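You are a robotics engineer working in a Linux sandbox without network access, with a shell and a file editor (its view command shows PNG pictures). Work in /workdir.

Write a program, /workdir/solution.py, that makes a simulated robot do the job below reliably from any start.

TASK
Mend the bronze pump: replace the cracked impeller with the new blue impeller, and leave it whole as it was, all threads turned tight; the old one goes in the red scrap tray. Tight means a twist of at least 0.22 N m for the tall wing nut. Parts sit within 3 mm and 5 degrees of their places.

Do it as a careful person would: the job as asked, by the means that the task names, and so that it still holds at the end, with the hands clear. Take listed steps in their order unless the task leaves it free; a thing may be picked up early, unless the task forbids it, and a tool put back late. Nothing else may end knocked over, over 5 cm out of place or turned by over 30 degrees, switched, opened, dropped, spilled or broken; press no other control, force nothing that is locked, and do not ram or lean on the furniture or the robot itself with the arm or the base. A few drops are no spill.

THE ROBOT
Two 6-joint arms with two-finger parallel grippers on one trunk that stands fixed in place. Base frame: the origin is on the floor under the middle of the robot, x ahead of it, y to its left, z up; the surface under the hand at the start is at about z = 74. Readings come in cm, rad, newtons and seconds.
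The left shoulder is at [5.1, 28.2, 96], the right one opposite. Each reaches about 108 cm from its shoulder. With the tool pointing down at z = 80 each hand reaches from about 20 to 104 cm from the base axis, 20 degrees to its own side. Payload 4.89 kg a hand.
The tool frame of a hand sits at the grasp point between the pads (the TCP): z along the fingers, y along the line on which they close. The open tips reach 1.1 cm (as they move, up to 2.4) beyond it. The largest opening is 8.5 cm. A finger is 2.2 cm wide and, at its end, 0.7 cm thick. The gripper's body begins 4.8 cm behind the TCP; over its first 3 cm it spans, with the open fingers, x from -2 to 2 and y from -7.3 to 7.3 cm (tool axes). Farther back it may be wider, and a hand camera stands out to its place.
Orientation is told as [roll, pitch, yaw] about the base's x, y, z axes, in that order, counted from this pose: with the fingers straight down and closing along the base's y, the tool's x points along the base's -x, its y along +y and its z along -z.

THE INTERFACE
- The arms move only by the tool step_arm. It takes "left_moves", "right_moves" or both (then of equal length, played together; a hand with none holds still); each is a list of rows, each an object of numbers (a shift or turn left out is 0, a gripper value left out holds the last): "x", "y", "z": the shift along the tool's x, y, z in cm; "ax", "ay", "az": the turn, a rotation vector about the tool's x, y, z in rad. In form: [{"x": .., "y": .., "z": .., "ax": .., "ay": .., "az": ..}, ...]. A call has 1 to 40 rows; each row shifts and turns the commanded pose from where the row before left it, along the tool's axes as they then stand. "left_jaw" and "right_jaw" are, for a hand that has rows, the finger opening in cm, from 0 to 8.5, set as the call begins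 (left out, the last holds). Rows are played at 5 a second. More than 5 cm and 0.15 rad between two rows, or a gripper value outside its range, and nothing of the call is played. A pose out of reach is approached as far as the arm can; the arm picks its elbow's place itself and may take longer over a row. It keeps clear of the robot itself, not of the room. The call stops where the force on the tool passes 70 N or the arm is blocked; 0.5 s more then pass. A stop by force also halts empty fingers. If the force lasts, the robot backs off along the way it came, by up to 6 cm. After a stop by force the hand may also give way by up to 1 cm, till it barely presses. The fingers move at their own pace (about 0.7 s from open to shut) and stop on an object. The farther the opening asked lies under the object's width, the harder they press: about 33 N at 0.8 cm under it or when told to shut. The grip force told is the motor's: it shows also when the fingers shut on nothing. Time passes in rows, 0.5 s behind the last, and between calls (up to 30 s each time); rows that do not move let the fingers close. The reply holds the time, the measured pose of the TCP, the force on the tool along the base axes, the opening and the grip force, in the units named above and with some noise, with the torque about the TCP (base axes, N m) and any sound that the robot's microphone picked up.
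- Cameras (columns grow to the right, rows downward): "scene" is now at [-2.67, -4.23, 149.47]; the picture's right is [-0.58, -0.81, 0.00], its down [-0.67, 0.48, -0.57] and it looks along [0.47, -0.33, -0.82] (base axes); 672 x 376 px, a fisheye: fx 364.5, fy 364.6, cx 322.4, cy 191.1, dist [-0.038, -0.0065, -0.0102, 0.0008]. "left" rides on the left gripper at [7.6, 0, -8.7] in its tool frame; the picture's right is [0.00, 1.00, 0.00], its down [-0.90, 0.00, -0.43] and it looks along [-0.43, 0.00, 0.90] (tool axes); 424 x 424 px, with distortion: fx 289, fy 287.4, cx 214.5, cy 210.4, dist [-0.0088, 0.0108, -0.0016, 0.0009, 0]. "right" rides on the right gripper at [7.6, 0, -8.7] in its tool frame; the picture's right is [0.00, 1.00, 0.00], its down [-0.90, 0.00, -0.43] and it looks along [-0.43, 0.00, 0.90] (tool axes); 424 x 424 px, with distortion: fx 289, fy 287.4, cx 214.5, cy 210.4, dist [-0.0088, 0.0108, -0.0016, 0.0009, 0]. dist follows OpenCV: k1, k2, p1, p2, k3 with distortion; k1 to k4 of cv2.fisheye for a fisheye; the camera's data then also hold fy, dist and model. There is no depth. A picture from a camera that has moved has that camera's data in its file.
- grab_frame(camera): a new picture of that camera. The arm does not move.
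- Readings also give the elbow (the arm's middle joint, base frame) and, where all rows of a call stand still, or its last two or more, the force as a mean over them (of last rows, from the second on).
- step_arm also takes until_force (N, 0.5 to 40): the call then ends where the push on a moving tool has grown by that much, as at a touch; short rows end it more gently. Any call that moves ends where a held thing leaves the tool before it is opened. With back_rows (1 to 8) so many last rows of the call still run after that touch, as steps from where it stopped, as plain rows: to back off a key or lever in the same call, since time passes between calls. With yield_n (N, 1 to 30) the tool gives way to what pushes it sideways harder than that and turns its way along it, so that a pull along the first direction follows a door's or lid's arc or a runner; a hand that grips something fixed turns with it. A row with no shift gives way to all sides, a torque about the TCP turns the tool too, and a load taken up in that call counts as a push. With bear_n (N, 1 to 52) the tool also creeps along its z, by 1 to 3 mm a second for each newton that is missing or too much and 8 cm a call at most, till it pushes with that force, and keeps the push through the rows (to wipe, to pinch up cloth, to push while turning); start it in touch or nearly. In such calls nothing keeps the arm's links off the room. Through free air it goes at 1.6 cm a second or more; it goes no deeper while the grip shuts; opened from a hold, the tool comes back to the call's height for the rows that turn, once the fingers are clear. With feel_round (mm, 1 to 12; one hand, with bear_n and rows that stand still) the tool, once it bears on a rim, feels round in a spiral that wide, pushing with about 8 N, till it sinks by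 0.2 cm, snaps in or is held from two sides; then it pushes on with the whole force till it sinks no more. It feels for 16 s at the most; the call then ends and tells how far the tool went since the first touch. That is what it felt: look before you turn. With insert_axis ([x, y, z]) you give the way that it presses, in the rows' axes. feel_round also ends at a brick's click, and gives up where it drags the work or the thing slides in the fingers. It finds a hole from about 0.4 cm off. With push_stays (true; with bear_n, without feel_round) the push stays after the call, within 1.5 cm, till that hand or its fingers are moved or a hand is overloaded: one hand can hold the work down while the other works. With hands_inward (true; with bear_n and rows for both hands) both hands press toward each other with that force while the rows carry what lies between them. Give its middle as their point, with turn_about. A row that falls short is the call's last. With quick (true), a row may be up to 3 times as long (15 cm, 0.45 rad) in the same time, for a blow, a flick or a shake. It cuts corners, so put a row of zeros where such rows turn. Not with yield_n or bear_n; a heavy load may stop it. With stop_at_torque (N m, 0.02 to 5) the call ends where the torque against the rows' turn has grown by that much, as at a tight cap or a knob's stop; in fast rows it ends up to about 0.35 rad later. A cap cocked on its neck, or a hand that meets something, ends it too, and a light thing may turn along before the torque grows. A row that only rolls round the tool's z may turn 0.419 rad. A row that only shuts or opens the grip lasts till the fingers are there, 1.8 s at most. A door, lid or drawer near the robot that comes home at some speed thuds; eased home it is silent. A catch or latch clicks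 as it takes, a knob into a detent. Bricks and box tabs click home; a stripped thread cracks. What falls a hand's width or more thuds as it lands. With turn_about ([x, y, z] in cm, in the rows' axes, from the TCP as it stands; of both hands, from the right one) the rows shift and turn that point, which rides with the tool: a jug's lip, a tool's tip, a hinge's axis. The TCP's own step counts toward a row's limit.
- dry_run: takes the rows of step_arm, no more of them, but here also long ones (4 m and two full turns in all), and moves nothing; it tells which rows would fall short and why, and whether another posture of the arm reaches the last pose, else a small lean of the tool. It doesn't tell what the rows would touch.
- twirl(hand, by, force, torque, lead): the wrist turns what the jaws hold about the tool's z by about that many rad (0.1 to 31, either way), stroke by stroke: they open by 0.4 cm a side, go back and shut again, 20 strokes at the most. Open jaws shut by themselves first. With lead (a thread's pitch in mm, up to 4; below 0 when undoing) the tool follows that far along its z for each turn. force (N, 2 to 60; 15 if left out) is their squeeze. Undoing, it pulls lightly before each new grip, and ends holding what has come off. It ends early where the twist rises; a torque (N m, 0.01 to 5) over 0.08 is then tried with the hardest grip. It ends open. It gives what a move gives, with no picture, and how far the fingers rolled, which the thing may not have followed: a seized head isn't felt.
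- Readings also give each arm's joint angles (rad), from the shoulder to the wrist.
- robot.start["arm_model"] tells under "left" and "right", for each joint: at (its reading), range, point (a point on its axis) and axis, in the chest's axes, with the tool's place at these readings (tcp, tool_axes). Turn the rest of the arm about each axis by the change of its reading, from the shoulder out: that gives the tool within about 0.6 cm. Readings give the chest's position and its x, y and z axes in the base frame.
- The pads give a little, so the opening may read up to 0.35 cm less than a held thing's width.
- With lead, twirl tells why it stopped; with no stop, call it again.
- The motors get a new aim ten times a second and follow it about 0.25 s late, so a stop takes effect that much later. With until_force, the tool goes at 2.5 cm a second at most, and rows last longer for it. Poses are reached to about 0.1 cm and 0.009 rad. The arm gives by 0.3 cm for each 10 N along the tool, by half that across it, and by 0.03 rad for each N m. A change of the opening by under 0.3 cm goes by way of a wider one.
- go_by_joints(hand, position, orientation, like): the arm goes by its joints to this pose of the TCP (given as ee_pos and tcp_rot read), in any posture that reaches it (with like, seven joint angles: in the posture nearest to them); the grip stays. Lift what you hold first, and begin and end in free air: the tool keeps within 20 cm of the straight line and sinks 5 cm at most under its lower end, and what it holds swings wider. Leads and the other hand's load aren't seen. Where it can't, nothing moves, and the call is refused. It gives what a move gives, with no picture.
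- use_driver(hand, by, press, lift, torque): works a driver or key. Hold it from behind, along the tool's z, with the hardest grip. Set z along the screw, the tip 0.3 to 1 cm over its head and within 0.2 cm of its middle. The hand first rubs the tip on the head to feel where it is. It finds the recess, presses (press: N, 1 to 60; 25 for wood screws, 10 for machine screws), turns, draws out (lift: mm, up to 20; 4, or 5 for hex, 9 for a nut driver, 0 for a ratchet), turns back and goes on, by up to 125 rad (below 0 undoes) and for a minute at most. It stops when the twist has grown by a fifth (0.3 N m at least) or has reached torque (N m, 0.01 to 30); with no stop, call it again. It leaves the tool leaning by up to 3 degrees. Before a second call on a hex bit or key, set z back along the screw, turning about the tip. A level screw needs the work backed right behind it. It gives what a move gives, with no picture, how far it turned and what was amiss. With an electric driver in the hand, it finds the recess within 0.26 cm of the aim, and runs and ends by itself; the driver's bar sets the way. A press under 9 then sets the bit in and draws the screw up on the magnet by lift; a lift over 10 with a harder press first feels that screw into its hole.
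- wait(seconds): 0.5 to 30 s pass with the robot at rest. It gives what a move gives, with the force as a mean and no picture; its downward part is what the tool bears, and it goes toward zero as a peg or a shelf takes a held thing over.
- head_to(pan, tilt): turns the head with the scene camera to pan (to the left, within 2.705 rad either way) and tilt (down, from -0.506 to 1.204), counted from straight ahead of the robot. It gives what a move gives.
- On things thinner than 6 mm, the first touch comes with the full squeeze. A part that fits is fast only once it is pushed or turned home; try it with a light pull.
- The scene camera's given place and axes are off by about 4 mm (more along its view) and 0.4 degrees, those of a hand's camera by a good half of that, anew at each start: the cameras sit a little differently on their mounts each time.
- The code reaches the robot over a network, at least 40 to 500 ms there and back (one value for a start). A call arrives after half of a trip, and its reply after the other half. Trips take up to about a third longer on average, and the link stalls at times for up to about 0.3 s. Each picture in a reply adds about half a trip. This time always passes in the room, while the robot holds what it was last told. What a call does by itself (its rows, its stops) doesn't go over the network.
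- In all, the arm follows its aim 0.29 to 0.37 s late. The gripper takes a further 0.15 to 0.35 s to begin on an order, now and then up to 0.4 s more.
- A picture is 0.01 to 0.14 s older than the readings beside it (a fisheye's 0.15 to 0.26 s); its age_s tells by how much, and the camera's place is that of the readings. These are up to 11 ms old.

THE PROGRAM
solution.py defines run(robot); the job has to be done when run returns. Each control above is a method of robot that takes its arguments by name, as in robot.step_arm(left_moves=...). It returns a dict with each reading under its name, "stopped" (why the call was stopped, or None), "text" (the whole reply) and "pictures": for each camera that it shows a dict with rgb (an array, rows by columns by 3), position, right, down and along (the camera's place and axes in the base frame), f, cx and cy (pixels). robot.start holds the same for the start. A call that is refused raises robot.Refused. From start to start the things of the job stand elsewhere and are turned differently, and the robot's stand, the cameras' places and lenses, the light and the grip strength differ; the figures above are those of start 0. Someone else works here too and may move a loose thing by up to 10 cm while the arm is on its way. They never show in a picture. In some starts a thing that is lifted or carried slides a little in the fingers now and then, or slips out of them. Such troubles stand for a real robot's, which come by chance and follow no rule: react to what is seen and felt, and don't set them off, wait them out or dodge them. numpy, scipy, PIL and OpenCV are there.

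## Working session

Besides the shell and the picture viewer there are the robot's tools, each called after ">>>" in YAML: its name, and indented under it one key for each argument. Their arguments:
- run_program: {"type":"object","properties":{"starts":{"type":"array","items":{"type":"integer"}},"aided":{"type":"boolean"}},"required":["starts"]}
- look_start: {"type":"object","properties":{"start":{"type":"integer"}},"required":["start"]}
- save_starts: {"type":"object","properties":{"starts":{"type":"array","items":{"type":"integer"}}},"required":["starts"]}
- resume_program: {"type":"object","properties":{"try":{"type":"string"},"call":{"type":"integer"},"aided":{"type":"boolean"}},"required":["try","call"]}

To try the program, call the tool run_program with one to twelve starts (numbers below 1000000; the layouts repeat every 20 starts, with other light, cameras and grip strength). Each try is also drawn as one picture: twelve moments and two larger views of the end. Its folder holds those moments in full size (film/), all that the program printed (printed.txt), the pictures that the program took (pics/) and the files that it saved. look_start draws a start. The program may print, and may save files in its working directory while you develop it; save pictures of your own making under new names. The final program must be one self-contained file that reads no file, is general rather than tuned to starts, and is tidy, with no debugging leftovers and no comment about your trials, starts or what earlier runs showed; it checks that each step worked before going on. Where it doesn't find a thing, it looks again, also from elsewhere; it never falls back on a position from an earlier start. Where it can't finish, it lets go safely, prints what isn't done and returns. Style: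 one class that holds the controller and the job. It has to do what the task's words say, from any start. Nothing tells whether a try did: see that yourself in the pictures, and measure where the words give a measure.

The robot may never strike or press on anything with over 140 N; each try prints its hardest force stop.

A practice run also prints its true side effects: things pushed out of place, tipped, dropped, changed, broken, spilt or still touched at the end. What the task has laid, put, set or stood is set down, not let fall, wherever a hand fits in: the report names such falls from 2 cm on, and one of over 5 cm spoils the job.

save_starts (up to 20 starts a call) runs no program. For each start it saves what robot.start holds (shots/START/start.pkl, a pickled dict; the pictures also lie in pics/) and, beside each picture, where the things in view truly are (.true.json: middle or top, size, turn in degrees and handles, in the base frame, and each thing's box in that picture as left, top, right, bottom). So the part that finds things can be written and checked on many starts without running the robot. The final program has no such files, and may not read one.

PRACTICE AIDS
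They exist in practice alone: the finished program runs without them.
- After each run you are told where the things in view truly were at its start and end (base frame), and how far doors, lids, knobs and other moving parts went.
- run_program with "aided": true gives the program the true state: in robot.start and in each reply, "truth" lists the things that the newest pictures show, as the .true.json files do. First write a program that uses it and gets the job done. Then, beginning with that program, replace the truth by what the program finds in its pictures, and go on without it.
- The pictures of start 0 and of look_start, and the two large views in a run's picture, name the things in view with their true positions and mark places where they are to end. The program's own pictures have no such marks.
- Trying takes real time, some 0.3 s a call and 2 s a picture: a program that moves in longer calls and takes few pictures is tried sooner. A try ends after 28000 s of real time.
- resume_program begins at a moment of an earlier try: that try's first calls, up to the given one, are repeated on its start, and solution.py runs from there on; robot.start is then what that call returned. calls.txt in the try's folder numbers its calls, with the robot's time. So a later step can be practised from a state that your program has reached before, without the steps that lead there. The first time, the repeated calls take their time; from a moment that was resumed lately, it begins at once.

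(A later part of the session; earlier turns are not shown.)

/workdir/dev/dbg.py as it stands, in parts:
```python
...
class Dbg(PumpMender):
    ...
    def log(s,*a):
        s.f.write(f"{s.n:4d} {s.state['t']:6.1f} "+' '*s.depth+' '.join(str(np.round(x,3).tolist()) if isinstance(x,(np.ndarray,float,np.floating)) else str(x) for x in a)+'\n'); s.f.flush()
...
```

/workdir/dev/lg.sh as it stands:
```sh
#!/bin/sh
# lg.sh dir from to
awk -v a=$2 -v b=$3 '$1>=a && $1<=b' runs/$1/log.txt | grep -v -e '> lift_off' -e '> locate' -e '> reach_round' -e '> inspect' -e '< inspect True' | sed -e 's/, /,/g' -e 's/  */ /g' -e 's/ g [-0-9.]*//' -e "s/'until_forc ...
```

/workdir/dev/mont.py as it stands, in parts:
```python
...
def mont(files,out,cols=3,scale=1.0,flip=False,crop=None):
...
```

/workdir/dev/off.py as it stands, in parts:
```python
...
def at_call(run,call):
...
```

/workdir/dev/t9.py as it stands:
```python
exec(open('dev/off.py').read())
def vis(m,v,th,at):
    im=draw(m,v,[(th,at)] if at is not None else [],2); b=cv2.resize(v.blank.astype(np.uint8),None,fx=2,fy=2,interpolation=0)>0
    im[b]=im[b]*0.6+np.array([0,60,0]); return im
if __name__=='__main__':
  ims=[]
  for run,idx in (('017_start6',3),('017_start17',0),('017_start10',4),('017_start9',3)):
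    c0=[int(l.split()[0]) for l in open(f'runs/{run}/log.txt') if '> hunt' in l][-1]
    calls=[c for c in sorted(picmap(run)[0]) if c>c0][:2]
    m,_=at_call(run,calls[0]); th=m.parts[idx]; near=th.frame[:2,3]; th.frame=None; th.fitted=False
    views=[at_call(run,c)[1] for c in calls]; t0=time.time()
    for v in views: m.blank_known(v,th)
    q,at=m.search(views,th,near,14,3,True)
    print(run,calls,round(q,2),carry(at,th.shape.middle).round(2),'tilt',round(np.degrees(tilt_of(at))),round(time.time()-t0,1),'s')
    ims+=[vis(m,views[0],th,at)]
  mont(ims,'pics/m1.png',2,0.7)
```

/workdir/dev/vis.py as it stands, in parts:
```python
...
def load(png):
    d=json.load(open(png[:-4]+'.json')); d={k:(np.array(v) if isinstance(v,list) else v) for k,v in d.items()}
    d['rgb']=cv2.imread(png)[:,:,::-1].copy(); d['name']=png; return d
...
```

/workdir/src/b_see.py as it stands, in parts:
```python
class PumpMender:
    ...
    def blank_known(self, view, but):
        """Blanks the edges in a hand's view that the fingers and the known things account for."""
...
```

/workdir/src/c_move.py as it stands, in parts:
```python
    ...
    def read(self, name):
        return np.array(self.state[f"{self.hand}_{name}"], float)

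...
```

```bash
cd /workdir; cat > dev/ev.sh <<'E'
#!/bin/sh
# ev.sh RUN from to : events only
awk -v a=${2:-0} -v b=${3:-9999} '$1>=a && $1<=b' runs/$1/log.txt | grep 'DROP\|search\|regrasp\|!!!\|=====' | awk '/DROP|slipped/{f=1} f' | sed -e 's/, /,/g' -e 's/  */ /g' -e 's/ pic [0-9]*//' -e 's/ cpu.*//' -e 's/wing nut/nut/' | cut -c1-${4:-150}
E
chmod +x dev/ev.sh; dev/ev.sh 020_start5; grep -n "70 N\|passe" runs/020_start5/log.txt | cut -c1-250
```

```text
 55 164.5 DROP first nut [54.259,25.381,83.29]
 56 165.8 !!!!! the first nut was let fall for practice
 62 177.9 search first nut 0.32 [60.968,25.945,74.852] err [-0.1,0.13,0.02] yaw 75.3 tilt 99.1/99 true [62.5,25.8,74.6] -166.0
 66 203.0 search first nut 0.52 [62.823,24.247,74.852] err [-0.03,-0.17,0.02] yaw 0.2 tilt 99.1/99 true [62.5,25.8,74.6] -166.0
 69 226.0 search pump 0.82 [56.491,13.733,74.009] err [-0.21,-0.27,0.06] yaw 0.1 tilt 0.0/0 true [56.7,14.0,78.0] -90.0
 82 253.0 regrasp first nut width 3.55 [62.12,27.467,76.576,-0.0,0.88,1.821] tilt 1.73 -> 0.0
 91 275.3 !!!!! the first nut slipped out of the fingers
 97 291.4 search first nut 0.42 [63.316,24.767,74.95] err [-0.03,-0.01,0.12] yaw -0.6 tilt 99.1/99 true [64.7,24.3,74.6] -109.0
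 101 309.7 search first nut 0.63 [63.31,24.733,75.023] err [-0.02,0.01,0.19] yaw 0.4 tilt 99.2/99 true [64.7,24.3,74.6] -109.0
 101 309.7 regrasp first nut width 3.55 [65.243,23.823,76.774,0.14,0.0,-0.324] tilt 1.732 -> 1.732
 117 341.9 regrasp first nut width 3.55 [48.519,32.809,76.719,0.136,0.0,-0.036] tilt 1.735 -> 1.735
 133 364.0 regrasp first nut width 3.55 [48.418,32.716,76.72,0.138,0.0,-0.018] tilt 1.733 -> 1.733
 148 385.5 regrasp first nut width 2.83 [47.981,33.025,76.912,0.161,0.0,1.571] tilt 1.732 -> 1.732
 164 414.9 regrasp first nut width 3.55 [47.386,32.374,76.723,-0.14,0.0,1.558] tilt 1.733 -> 1.733
 180 443.2 !!!!! the first nut doesn't stay upright
 184 450.1 regrasp first nut width 3.55 [47.011,33.218,76.723,-0.14,0.0,0.017] tilt 1.733 -> 1.733
 200 471.7 regrasp first nut width 3.55 [45.996,33.304,76.723,-0.14,0.0,-0.001] tilt 1.733 -> 1.733
 216 493.3 regrasp first nut width 2.83 [45.296,33.025,76.92,0.165,0.0,-1.541] tilt 1.736 -> 1.736
 232 522.1 regrasp first nut width 3.55 [45.416,32.277,76.724,-0.138,0.0,1.547] tilt 1.739 -> 1.739
 247 550.1 regrasp first nut width 3.55 [44.921,33.254,76.717,-0.134,0.0,0.004] tilt 1.736 -> 1.736
 255 563.3 !!!!! the first nut slipped out of the fingers
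 261 575.7 search first nut 0.47 [45.059,33.001,74.95] err [0.03,-0.03,0.12] yaw -0.9 tilt 99.1/99 true [43.6,33.1,74.6] 88.0
 265 597.5 search first nut 0.46 [45.04,33.042,74.95] err [0.01,0.01,0.12] yaw -0.5 tilt 99.1/99 true [43.6,33.1,74.6] 88.0
 269 597.5 regrasp first nut width 3.55 [42.919,33.136,76.445,0.0,0.0,-0.044] tilt 1.73 -> 1.73
 288 626.9 regrasp first nut width 3.55 [41.954,32.916,76.443,0.0,0.0,-0.033] tilt 1.733 -> 1.733
 308 648.8 regrasp first nut width 3.55 [40.992,32.993,76.442,0.0,0.0,0.005] tilt 1.735 -> 1.735
 328 671.0 regrasp first nut width 3.55 [39.957,32.969,76.442,0.0,0.0,0.011] tilt 1.735 -> 1.735
 335 681.8 !!!!! the first nut is stuck
 343 692.8 ===== take the hand clear
521: 334  680.4  play 4 2.7  [40.04, 32.98, 76.45, 0.005, -0.002, -0.016] F [1.1, 0.1, 1.5] Mz 0.01 w 3.61 g 32.7 stopped in row 2 (left hand): the force on the tool passed its limit at 70 N (the readings are from after the stop); the commanded pose 
```

```bash
cd /workdir && dev/lg.sh 020_start5 82 92 170; dev/lg.sh 020_start5 244 256 170;  dev/lg.sh 020_start5 328 338 170; for s in 6 12 14 17 3; do echo == $s; dev/ev.sh 020_start$s | grep -v "=====" | uniq -f2 | head -48; done
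```

```text
 82 253.0 regrasp first wing nut width 3.55 [62.12,27.467,76.576,-0.0,0.88,1.821] tilt 1.73 -> 0.0
 83 260.9 play 34 4.8 [61.37,29.7,78.51,0.002,0.883,1.824] F [-0.4,0.1,0.2] Mz 0.01 w 4.82 
 84 263.4 play 9 {uf: 4} [62.33,27.57,76.44,0.0,0.883,1.824] F [-0.3,-0.4,0.1] Mz -0.01 w 4.82 
 85 263.4 q first wing nut 0.66 [62.84,24.469,74.852] pic 85 err [-0.02,0.06,0.02] yaw 0.4 tilt 99.1/99
 86 264.8 play 2 [62.09,27.51,76.53,-0.003,0.876,1.813] F [-0.3,0.4,0.3] Mz 0.02 w 4.82 
 87 267.1 play 11 {uf: 2} [62.05,27.52,76.21,-0.003,0.876,1.813] F [-0.4,0.1,0.0] Mz 0.0 w 4.82 SR 9 touch
 88 269.2 play 4 2.7 [62.0,27.55,76.32,0.0,0.879,1.815] F [-0.7,0.0,2.9] Mz 0.0 w 3.58 
 88 269.2 > lift
 89 271.3 play 7 {uf: 5} [61.97,27.42,76.74,-0.002,0.878,1.815] F [-0.3,0.0,-0.4] Mz 0.0 w 3.58 
 89 271.3 < lift True
 89 271.3 > park 
 91 275.3 play 43 [60.18,27.33,79.68,0.0,0.442,1.353] F [-1.0,0.1,0.5] Mz 0.0 w 2.75 SR 17 the held thing left the tool
 91 275.3 !!!!! the first wing nut slipped out of the fingers
 91 275.3 > recover
 92 277.2 play 4 4.05 [60.18,27.37,79.66,0.0,0.442,1.354] F [0.1,-0.1,0.2] Mz 0.03 w 4.04 
 244 548.4 play 3 [44.95,33.68,80.54,-0.135,0.003,-0.004] F [0.3,-0.1,-0.3] Mz -0.04 w 4.88 
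 245 548.4 q first wing nut 0.48 [47.054,33.041,74.973] pic 245 err [0.02,0.01,0.13] yaw 0.2 tilt 99.4/99
 246 550.1 play 4 4.8 [45.33,33.08,82.23,-0.003,-0.004,0.005] F [0.3,0.6,0.8] Mz 0.02 w 4.88 
 247 550.1 q first wing nut 0.46 [47.042,33.028,74.973] pic 247 err [0.01,-0.01,0.13] yaw 0.2 tilt 99.4/99
 247 550.1 regrasp first wing nut width 3.55 [44.921,33.254,76.717,-0.134,0.0,0.004] tilt 1.736 -> 1.736
 248 552.0 play 4 4.8 [44.98,33.84,79.76,-0.129,0.002,0.005] F [0.9,0.2,-0.1] Mz -0.02 w 4.88 
 249 554.5 play 9 {uf: 4} [45.03,33.13,76.7,-0.138,0.003,0.005] F [-0.1,0.2,0.2] Mz -0.01 w 4.88 
 250 554.5 q first wing nut 0.53 [47.067,33.048,74.973] pic 250 err [0.04,0.02,0.13] yaw -0.0 tilt 99.4/99
 251 555.8 play 2 [44.93,33.33,76.73,-0.133,-0.003,-0.002] F [-0.8,0.2,0.2] Mz 0.03 w 4.88 
 252 557.8 play 11 {uf: 2} [44.95,33.34,76.48,-0.133,-0.003,-0.002] F [-0.1,0.5,0.2] Mz -0.01 w 4.88 SR 7 touch
 253 559.9 play 4 2.7 [44.93,33.24,76.55,-0.131,-0.003,-0.002] F [-0.7,0.5,3.3] Mz 0.01 w 3.56 
 253 559.9 > lift
 254 562.0 play 7 {uf: 5} [44.9,33.34,76.98,-0.133,-0.003,-0.002] F [-0.7,0.0,-0.1] Mz -0.03 w 3.56 
 254 562.0 < lift True
 254 562.0 > park 
 255 563.3 play 3 [43.94,33.31,78.1,-0.133,-0.003,-0.002] F [-0.4,-0.3,-0.1] Mz -0.02 w 2.68 
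 255 563.3 !!!!! the first wing nut slipped out of the fingers
 255 563.3 > recover
 256 565.2 play 4 3.98 [43.94,33.31,78.1,-0.133,-0.003,-0.002] F [0.2,0.3,-0.1] Mz -0.02 w 3.95 
 328 671.0 regrasp first wing nut width 3.55 [39.957,32.969,76.442,0.0,0.0,0.011] tilt 1.735 -> 1.735
 329 673.0 play 4 4.8 [39.99,32.87,79.42,0.0,0.0,0.01] F [-0.3,0.3,0.4] Mz 0.0 w 4.85 
 330 675.5 play 9 {uf: 4} [39.95,33.0,76.51,0.0,0.0,0.01] F [0.4,0.0,0.0] Mz 0.01 w 4.85 
 331 675.5 q first wing nut 0.52 [42.156,32.963,74.958] pic 331 err [0.03,-0.01,0.12] yaw -2.9 tilt 99.4/99
 332 676.9 play 2 [39.99,32.99,76.39,0.0,0.0,-0.015] F [0.4,-0.3,-0.9] Mz 0.02 w 4.85 
 333 679.1 play 11 {uf: 2} [40.01,32.99,76.12,0.0,0.0,-0.015] F [0.0,-0.7,-1.1] Mz 0.0 w 4.85 SR 8 touch
 334 680.4 play 4 2.7 [40.04,32.98,76.45,0.005,-0.002,-0.016] F [1.1,0.1,1.5] Mz 0.01 w 3.61 SR 2 the force on the tool passed its limit at 70 N (the readings are from af
 334 680.4 > lift
 335 681.8 play 7 {uf: 5} [39.97,33.0,76.3,-0.002,0.0,-0.017] F [0.2,-0.7,-0.5] Mz -0.03 w 3.61 SR 1 touch
 335 681.8 < lift False
 335 681.8 !!!!! the first wing nut is stuck
 335 681.8 > recover
 335 681.8 > lift
 336 683.9 play 7 {uf: 5} [39.98,32.99,76.85,-0.002,0.0,-0.017] F [0.7,-1.2,-0.5] Mz 0.04 w 3.61 
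 336 683.9 < lift True
 336 683.9 > park 
 337 685.2 play 3 [39.08,33.02,77.95,0.001,0.005,0.0] F [0.1,-0.1,-0.4] Mz -0.02 w 3.61 
 338 685.2 hold before first wing nut err [0.05,0.02,-0.08] yaw -2.0 tilt 99.0/99
 338 685.2 q first wing nut 0.55 [41.393,33.066,76.375] pic 338 err [0.26,0.03,-0.12] yaw 0.2 tilt 97.9/99
 338 685.2 q first wing nut 0.5 [41.356,33.052,76.443] pic 338 err [0.22,0.05,-0.08] yaw -1.7 tilt 99.0/99
 338 685.2 hold after False err [0.22,0.05,-0.08] yaw -1.7 tilt 99.0/99
== 6
 56 183.5 DROP first nut [70.302,9.96,83.16]
 57 185.2 !!!!! the first nut was let fall for practice
 63 199.1 search first nut 0.49 [69.079,11.077,74.884] err [0.0,0.12,0.05] yaw -1.2 tilt 99.1/99 true [68.0,11.9,74.6] -130.0
 67 225.0 search first nut 0.55 [69.126,11.086,74.884] err [0.04,0.12,0.05] yaw -0.8 tilt 99.1/99 true [68.0,11.9,74.6] -130.0
 68 225.0 regrasp first nut width 3.55 [66.861,13.038,76.5,0.0,-0.8,-0.711] tilt 1.73 -> 0.0
 173 508.8 DROP old impeller [72.298,-22.924,83.551]
 174 510.4 !!!!! the old impeller was let fall for practice
 182 526.3 search old impeller 0.71 [71.211,-30.308,78.041] err [0.11,0.09,0.04] yaw 1.4 tilt 180.0/180 true [71.1,-30.4,76.2] 70.0
 186 547.2 search old impeller 0.73 [71.209,-30.317,78.041] err [0.11,0.08,0.04] yaw 1.4 tilt 180.0/180 true [71.1,-30.4,76.2] 70.0
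 210 599.3 DROP cover [56.612,-0.853,83.181]
 211 600.9 !!!!! the cover was let fall for practice
 217 614.0 search cover 0.83 [56.719,-0.765,74.041] err [0.02,0.03,0.04] yaw 0.2 tilt 0.0/0 true [56.7,-0.8,74.9] -91.0
 221 624.7 search cover 0.89 [56.742,-0.776,74.041] err [0.04,0.02,0.04] yaw 0.4 tilt 0.0/0 true [56.7,-0.8,74.9] -91.0
 228 640.9 !!!!! the cover slipped out of the fingers
 234 653.8 search cover 0.92 [56.654,-0.729,74.041] err [0.05,0.07,0.04] yaw -0.1 tilt 0.0/0 true [56.6,-0.8,74.9] -91.0
 238 664.7 search cover 0.89 [56.663,-0.69,74.041] err [0.06,0.11,0.04] yaw -0.1 tilt 0.0/0 true [56.6,-0.8,74.9] -91.0
 259 711.5 DROP first nut [70.391,6.944,82.891]
 260 713.1 !!!!! the first nut was let fall for practice
 266 729.1 search first nut 0.45 [70.092,9.057,74.884] err [0.04,0.13,0.05] yaw -0.1 tilt 99.1/99 true [71.1,9.9,74.6] 133.0
 270 753.4 search first nut 0.6 [70.157,9.014,74.884] err [0.1,0.09,0.05] yaw 0.2 tilt 99.1/99 true [71.1,9.9,74.6] 133.0
 270 753.4 regrasp first nut width 3.55 [71.705,10.466,76.379,0.0,0.0,0.753] tilt 1.73 -> 1.73
 287 793.8 regrasp first nut width 3.55 [55.44,3.237,76.428,0.005,0.88,-0.021] tilt 1.727 -> 0.0
 289 799.9 !!!!! the fingers met something on their way to the first nut
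 295 814.1 search first nut 0.35 [52.237,3.311,74.884] err [0.07,0.1,0.05] yaw 0.4 tilt 99.1/99 true [53.6,3.2,74.6] 89.0
 299 837.1 search first nut 0.55 [52.29,3.32,74.884] err [0.12,0.07,0.05] yaw -1.2 tilt 99.1/99 true [53.6,3.2,74.6] 89.0
 300 837.1 regrasp first nut width 3.55 [55.431,3.201,76.425,0.0,0.88,-0.038] tilt 1.73 -> 0.0
 302 852.5 !!!!! the fingers met something on their way to the first nut
 308 866.6 search first nut 0.37 [52.243,3.34,74.884] err [0.07,0.1,0.05] yaw -0.7 tilt 99.1/99 true [53.6,3.2,74.6] 89.0
 312 890.0 search first nut 0.55 [52.265,3.321,74.884] err [0.1,0.07,0.05] yaw -1.0 tilt 99.1/99 true [53.6,3.2,74.6] 89.0
 313 890.0 regrasp first nut width 3.55 [55.407,3.209,76.425,0.0,0.88,-0.036] tilt 1.73 -> 0.0
 315 906.0 !!!!! the fingers met something on their way to the first nut
 321 919.8 search first nut 0.34 [52.237,3.341,74.884] err [0.07,0.11,0.05] yaw -0.2 tilt 99.1/99 true [53.6,3.2,74.6] 89.0
 325 941.1 search first nut 0.56 [52.282,3.323,74.884] err [0.11,0.07,0.05] yaw -1.0 tilt 99.1/99 true [53.6,3.2,74.6] 89.0
 326 941.1 regrasp first nut width 3.55 [55.424,3.214,76.425,0.0,0.88,-0.035] tilt 1.73 -> 0.0
 328 956.1 !!!!! the fingers met something on their way to the first nut
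== 12
 55 159.7 DROP first nut [60.453,18.562,83.11]
 56 161.1 !!!!! the first nut was let fall for practice
 62 173.7 search first nut 0.3 [56.879,12.418,75.545] err [-3.83,-5.18,0.78] yaw -19.3 tilt 64.2/0 true [60.6,18.9,75.4] -66.0
 66 194.2 search first nut 0.21 [59.283,12.194,75.665] err [-2.74,-6.57,0.04] yaw -29.4 tilt 99.1/0 true [60.6,18.9,75.4] -66.0
 66 194.2 !!!!! the fingers can't get at the first nut
== 14
 55 179.8 DROP first nut [57.139,23.741,83.26]
 56 181.4 !!!!! the first nut was let fall for practice
 62 196.8 search first nut 0.33 [57.002,23.786,74.862] err [0.0,-0.01,-0.09] yaw 0.2 tilt 0.0/0 true [57.0,23.8,76.4] -39.0
 66 221.4 search first nut 0.5 [57.06,23.78,74.862] err [0.06,-0.02,-0.09] yaw 0.3 tilt 0.0/0 true [57.0,23.8,76.4] -39.0
 67 221.4 regrasp first nut width 1.15 [56.734,24.041,77.772,0.0,-0.24,-0.676] tilt 0.0 -> 0.0
 73 245.9 !!!!! the first nut is stuck
 139 430.4 DROP second nut [61.676,11.733,83.31]
 140 432.0 !!!!! the second nut was let fall for practice
 146 447.7 search second nut 0.31 [57.2,25.511,75.585] err [6.14,0.26,0.82] yaw -15.8 tilt 64.2/0 true [50.7,24.0,75.4] 90.0
 150 472.1 search second nut 0.2 [59.255,21.976,75.705] err [7.13,-1.87,0.08] yaw -6.1 tilt 99.1/0 true [50.7,24.0,75.4] 90.0
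 150 472.1 !!!!! the fingers can't get at the second nut
== 17
 59 182.4 DROP first nut [69.234,18.884,83.27]
 60 184.0 !!!!! the first nut was let fall for practice
 66 197.9 search first nut 0.34 [68.312,18.856,74.097] err [-0.09,-0.04,0.15] yaw 0.3 tilt 0.0/0 true [68.4,18.9,75.4] -72.0
 70 223.8 search first nut 0.46 [68.378,18.884,74.097] err [-0.02,-0.02,0.15] yaw 0.2 tilt 0.0/0 true [68.4,18.9,75.4] -72.0
 70 223.8 regrasp first nut width 1.15 [68.378,18.884,77.057,0.0,0.0,-1.254] tilt 0.0 -> 0.0
 138 426.6 DROP second nut [76.548,3.098,83.35]
 139 428.9 !!!!! the second nut was let fall for practice
 145 442.6 search second nut 0.33 [76.499,2.779,74.097] err [-0.2,-0.12,0.15] yaw 12.8 tilt 0.0/0 true [76.7,2.9,75.4] -72.0
 149 462.8 search second nut 0.47 [76.612,2.863,74.097] err [-0.09,-0.04,0.15] yaw 0.2 tilt 0.0/0 true [76.7,2.9,75.4] -72.0
 149 462.8 regrasp second nut width 1.15 [76.612,2.863,77.057,0.0,0.0,-1.252] tilt 0.0 -> 0.0
 184 544.1 DROP cover [56.276,19.968,83.398]
 185 545.7 !!!!! the cover was let fall for practice
 191 558.6 search cover 0.85 [56.293,19.938,74.097] err [-0.11,-0.06,0.1] yaw 0.9 tilt 0.0/0 true [56.4,20.0,74.9] -91.0
 195 568.9 search cover 0.88 [56.371,19.919,74.097] err [-0.03,-0.08,0.1] yaw 0.5 tilt 0.0/0 true [56.4,20.0,74.9] -91.0
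 213 613.1 search pump 0.82 [76.378,13.918,74.097] err [-0.32,-0.08,0.15] yaw 0.0 tilt 0.0/0 true [76.7,14.0,78.0] -90.0
 264 731.4 DROP cover [66.252,17.015,83.017]
 265 732.9 !!!!! the cover was let fall for practice
 271 745.8 search cover 0.82 [64.339,16.803,74.042] err [-0.06,0.0,0.04] yaw 0.6 tilt 0.0/0 true [64.4,16.8,74.9] -75.0
 275 756.4 search cover 0.85 [64.399,16.802,74.042] err [-0.0,0.0,0.04] yaw 0.5 tilt 0.0/0 true [64.4,16.8,74.9] -75.0
 295 798.5 search first nut 0.3 [67.828,21.081,74.885] err [-0.09,-0.01,0.06] yaw -1.6 tilt 99.1/99 true [69.1,21.9,74.6] -54.0
 299 820.8 search first nut 0.44 [67.948,21.057,74.885] err [0.01,-0.0,0.06] yaw -0.2 tilt 99.1/99 true [69.1,21.9,74.6] -54.0
 299 820.8 regrasp first nut width 2.83 [69.367,22.082,76.829,-0.159,0.0,-0.945] tilt 1.73 -> 1.73
 307 846.0 DROP first nut [64.381,20.727,76.734]
 308 848.3 !!!!! the first nut was let fall for practice
 314 861.4 search first nut 0.36 [64.737,21.55,74.885] err [-0.08,-0.04,0.06] yaw -0.9 tilt 99.1/99 true [65.4,22.9,74.6] -23.0
 318 884.7 search first nut 0.46 [64.813,21.58,74.885] err [-0.03,-0.0,0.06] yaw 0.2 tilt 99.1/99 true [65.4,22.9,74.6] -23.0
 319 884.7 regrasp first nut width 3.55 [66.032,24.478,76.426,0.0,0.88,1.173] tilt 1.73 -> 0.0
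== 3
 56 185.2 DROP first nut [63.405,14.085,83.22]
 57 186.8 !!!!! the first nut was let fall for practice
 63 200.8 search first nut 0.32 [62.994,14.064,74.077] err [-0.31,-0.04,0.13] yaw 13.8 tilt 0.0/0 true [63.3,14.1,75.4] -66.0
 67 224.2 search first nut 0.44 [63.281,14.269,74.077] err [-0.02,0.17,0.13] yaw 0.3 tilt 0.0/0 true [63.3,14.1,75.4] -66.0
 67 224.2 regrasp first nut width 3.55 [63.281,14.269,77.863,0.0,0.0,0.423] tilt 0.0 -> 0.0
 149 452.6 DROP cover [52.47,9.14,83.107]
 150 454.2 !!!!! the cover was let fall for practice
 156 467.6 search cover 0.84 [52.246,9.305,74.077] err [-0.05,0.11,0.08] yaw 0.2 tilt 0.0/0 true [52.3,9.2,74.9] -90.0
 160 478.4 search cover 0.88 [52.301,9.341,74.077] err [0.0,0.14,0.08] yaw 0.1 tilt 0.0/0 true [52.3,9.2,74.9] -90.0
 196 551.6 search new impeller 0.74 [61.36,-2.732,74.077] err [-0.04,0.17,0.08] yaw -0.9 tilt 0.0/0 true [61.4,-2.9,75.8] -79.0
 200 572.5 search new impeller 0.8 [61.418,-2.73,74.077] err [0.02,0.17,0.08] yaw -0.9 tilt 0.0/0 true [61.4,-2.9,75.8] -79.0
 206 592.5 DROP new impeller [63.986,0.295,83.087]
 207 594.1 !!!!! the new impeller was let fall for practice
 213 607.5 search new impeller 0.59 [62.753,9.233,77.677] err [-0.05,0.13,0.08] yaw 1.0 tilt 180.0/180 true [62.8,9.1,75.8] 98.0
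 217 629.5 search new impeller 0.66 [62.78,9.222,77.677] err [-0.02,0.12,0.08] yaw 0.9 tilt 180.0/180 true [62.8,9.1,75.8] 98.0
 218 629.5 regrasp new impeller width 5.45 [62.281,8.405,77.406,-0.0,-0.8,1.023] tilt 3.142 -> 1.571
 236 680.1 regrasp new impeller width 5.45 [49.953,-8.711,77.091,0.0,-0.8,0.055] tilt 1.568 -> 0.0
 275 761.4 DROP cover [54.756,9.154,83.107]
 276 763.0 !!!!! the cover was let fall for practice
 282 776.3 search cover 0.88 [54.794,9.195,74.077] err [0.09,-0.0,-0.12] yaw 0.2 tilt 0.0/4 true [54.7,9.2,75.1] -90.0
 286 787.1 search cover 0.84 [54.807,9.308,74.077] err [0.11,0.11,-0.12] yaw -0.2 tilt 0.0/4 true [54.7,9.2,75.1] -90.0
 307 833.1 DROP first nut [62.091,14.205,82.947]
 308 835.3 !!!!! the first nut was let fall for practice
 314 849.3 search first nut 0.46 [59.271,4.634,74.92] err [-0.07,0.11,0.09] yaw -0.7 tilt 99.1/99 true [58.4,5.6,74.6] -138.0
 318 872.0 search first nut 0.48 [59.34,4.699,74.92] err [-0.02,0.16,0.09] yaw 0.3 tilt 99.1/99 true [58.4,5.6,74.6] -138.0
 319 872.0 regrasp first nut width 3.55 [57.329,6.912,76.536,0.0,-0.8,-0.833] tilt 1.73 -> 0.0
 387 1101.6 search second nut 0.27 [61.871,19.564,74.799] err [-0.19,0.67,0.03] yaw -15.2 tilt 64.2/64 true [61.9,17.6,75.4] -82.0
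 391 1124.8 search second nut 0.41 [62.124,16.488,74.799] err [0.04,0.18,0.03] yaw 0.0 tilt 64.2/64 true [61.9,17.6,75.4] -82.0
 392 1124.8 regrasp second nut width 1.15 [61.847,18.454,77.061,-0.0,-0.48,-1.431] tilt 1.12 -> 0.0
 392 1124.8 !!!!! [61.7 19.8 79.7] is out of the right arm's reach
 397 1142.3 regrasp second nut width 1.15 [61.886,18.469,77.061,0.0,-0.48,-1.427] tilt 1.12 -> 0.0
 397 1142.3 !!!!! [61.7 19.8 79.7] is out of the right arm's reach
 402 1150.7 regrasp second nut width 1.15 [61.888,18.461,77.061,0.0,-0.48,-1.43] tilt 1.12 -> 0.0
 402 1150.7 !!!!! [61.7 19.8 79.7] is out of the right arm's reach
 407 1159.4 regrasp second nut width 1.15 [61.863,18.433,77.061,0.0,-0.48,-1.431] tilt 1.12 -> 0.0
 407 1159.4 !!!!! [61.7 19.8 79.7] is out of the right arm's reach
 412 1167.9 regrasp second nut width 1.15 [61.891,18.444,77.061,0.0,-0.48,-1.429] tilt 1.12 -> 0.0
 412 1167.9 !!!!! [61.7 19.8 79.7] is out of the right arm's reach
```

```bash
cd /workdir && dev/lg.sh 020_start6 286 291 170; dev/lg.sh 020_start14 67 74 170; python3 - <<'E'
import pickle,numpy as np
s=pickle.load(open('/workdir/runs/020_start6/snap.pkl','rb')); k=max(s); print(np.round(s[k]['things'][2][0][:3,3],1))
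E
cat > dev/t11.py <<'E'
exec(open('dev/t9.py').read().split("if __name__")[0])
ims=[]
for run,idx,calls in (('020_start12',3,(60,62,66)),('020_start14',4,(144,146,150))):
    m,_=at_call(run,calls[0]); th=m.parts[idx]; th.frame=None; th.fitted=False
    for c in calls:
        v=at_call(run,c)[1]; m.blank_known(v,th); ims.append(vis(m,v,th,None))
mont(ims,'pics/m1.png',3,0.6)
E
python3 dev/t11.py
```

```text
 286 793.8 q first wing nut 0.56 [52.297,3.319,74.881] pic 286 err [0.13,0.08,0.06] yaw -0.4 tilt 99.0/99
 287 793.8 regrasp first wing nut width 3.55 [55.44,3.237,76.428,0.005,0.88,-0.021] tilt 1.727 -> 0.0
 288 798.6 play 14 4.8 [58.02,2.99,78.64,-0.005,0.854,-0.025] F [-2.0,2.0,6.9] Mz 0.1 w 4.83 
 289 799.9 play 10 {uf: 4} [58.05,3.06,78.57,-0.009,0.852,-0.025] F [-2.6,0.5,1.7] Mz 0.04 w 4.83 SR 2 touch
 289 799.9 !!!!! the fingers met something on their way to the first wing nut
 289 799.9 > recover
 290 802.2 play 4 6.13 [58.04,3.09,78.64,0.002,0.857,-0.019] F [-3.4,3.2,6.2] Mz 0.27 w 6.16 
 291 803.7 play 11 {uf: 10} [58.37,3.17,78.95,-0.002,0.862,-0.021] F [0.8,1.0,2.1] Mz 0.11 w 6.16 SR 3 touch
 291 803.7 > start_thread first wing nut
 291 803.7 > pick first wing nut
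 291 803.7 > hunt first wing nut 
 67 221.4 regrasp first wing nut width 1.15 [56.734,24.041,77.772,0.0,-0.24,-0.676] tilt 0.0 -> 0.0
 68 235.1 play 7 2.8 [56.13,24.63,80.75,0.005,-0.239,-0.679] F [-0.6,-0.7,-1.2] Mz 0.0 w 2.86 
 69 238.0 play 9 {uf: 4} [56.73,24.01,77.73,-0.003,-0.243,-0.675] F [0.5,-0.3,-0.7] Mz -0.01 w 2.86 
 70 238.0 q first wing nut 0.41 [56.989,23.819,74.862] pic 70 err [-0.01,0.02,-0.09] yaw 1.4 tilt 0.0/0
 71 241.0 play 11 {uf: 2} [56.81,24.02,77.56,-0.002,-0.243,-0.675] F [0.5,-0.3,0.6] Mz -0.01 w 2.86 SR 7 touch
 72 243.4 play 4 0.0 [56.77,23.99,77.87,-0.002,-0.243,-0.675] F [-2.8,0.0,8.1] Mz -0.01 w 1.2 
 72 243.4 > lift
 73 245.9 play 7 {uf: 5} [56.76,24.08,78.17,-0.003,-0.243,-0.675] F [-0.2,-0.1,-0.3] Mz 0.04 w 1.2 
 73 245.9 < lift False
 73 245.9 !!!!! the first wing nut is stuck
 73 245.9 > recover
 73 245.9 > lift
 74 248.3 play 7 {uf: 5} [56.76,24.08,78.74,-0.003,-0.243,-0.675] F [-0.6,0.8,0.1] Mz -0.01 w 1.2 
 74 248.3 < lift True
 74 248.3 > park 
[97.4 -9.2 74. ]
```

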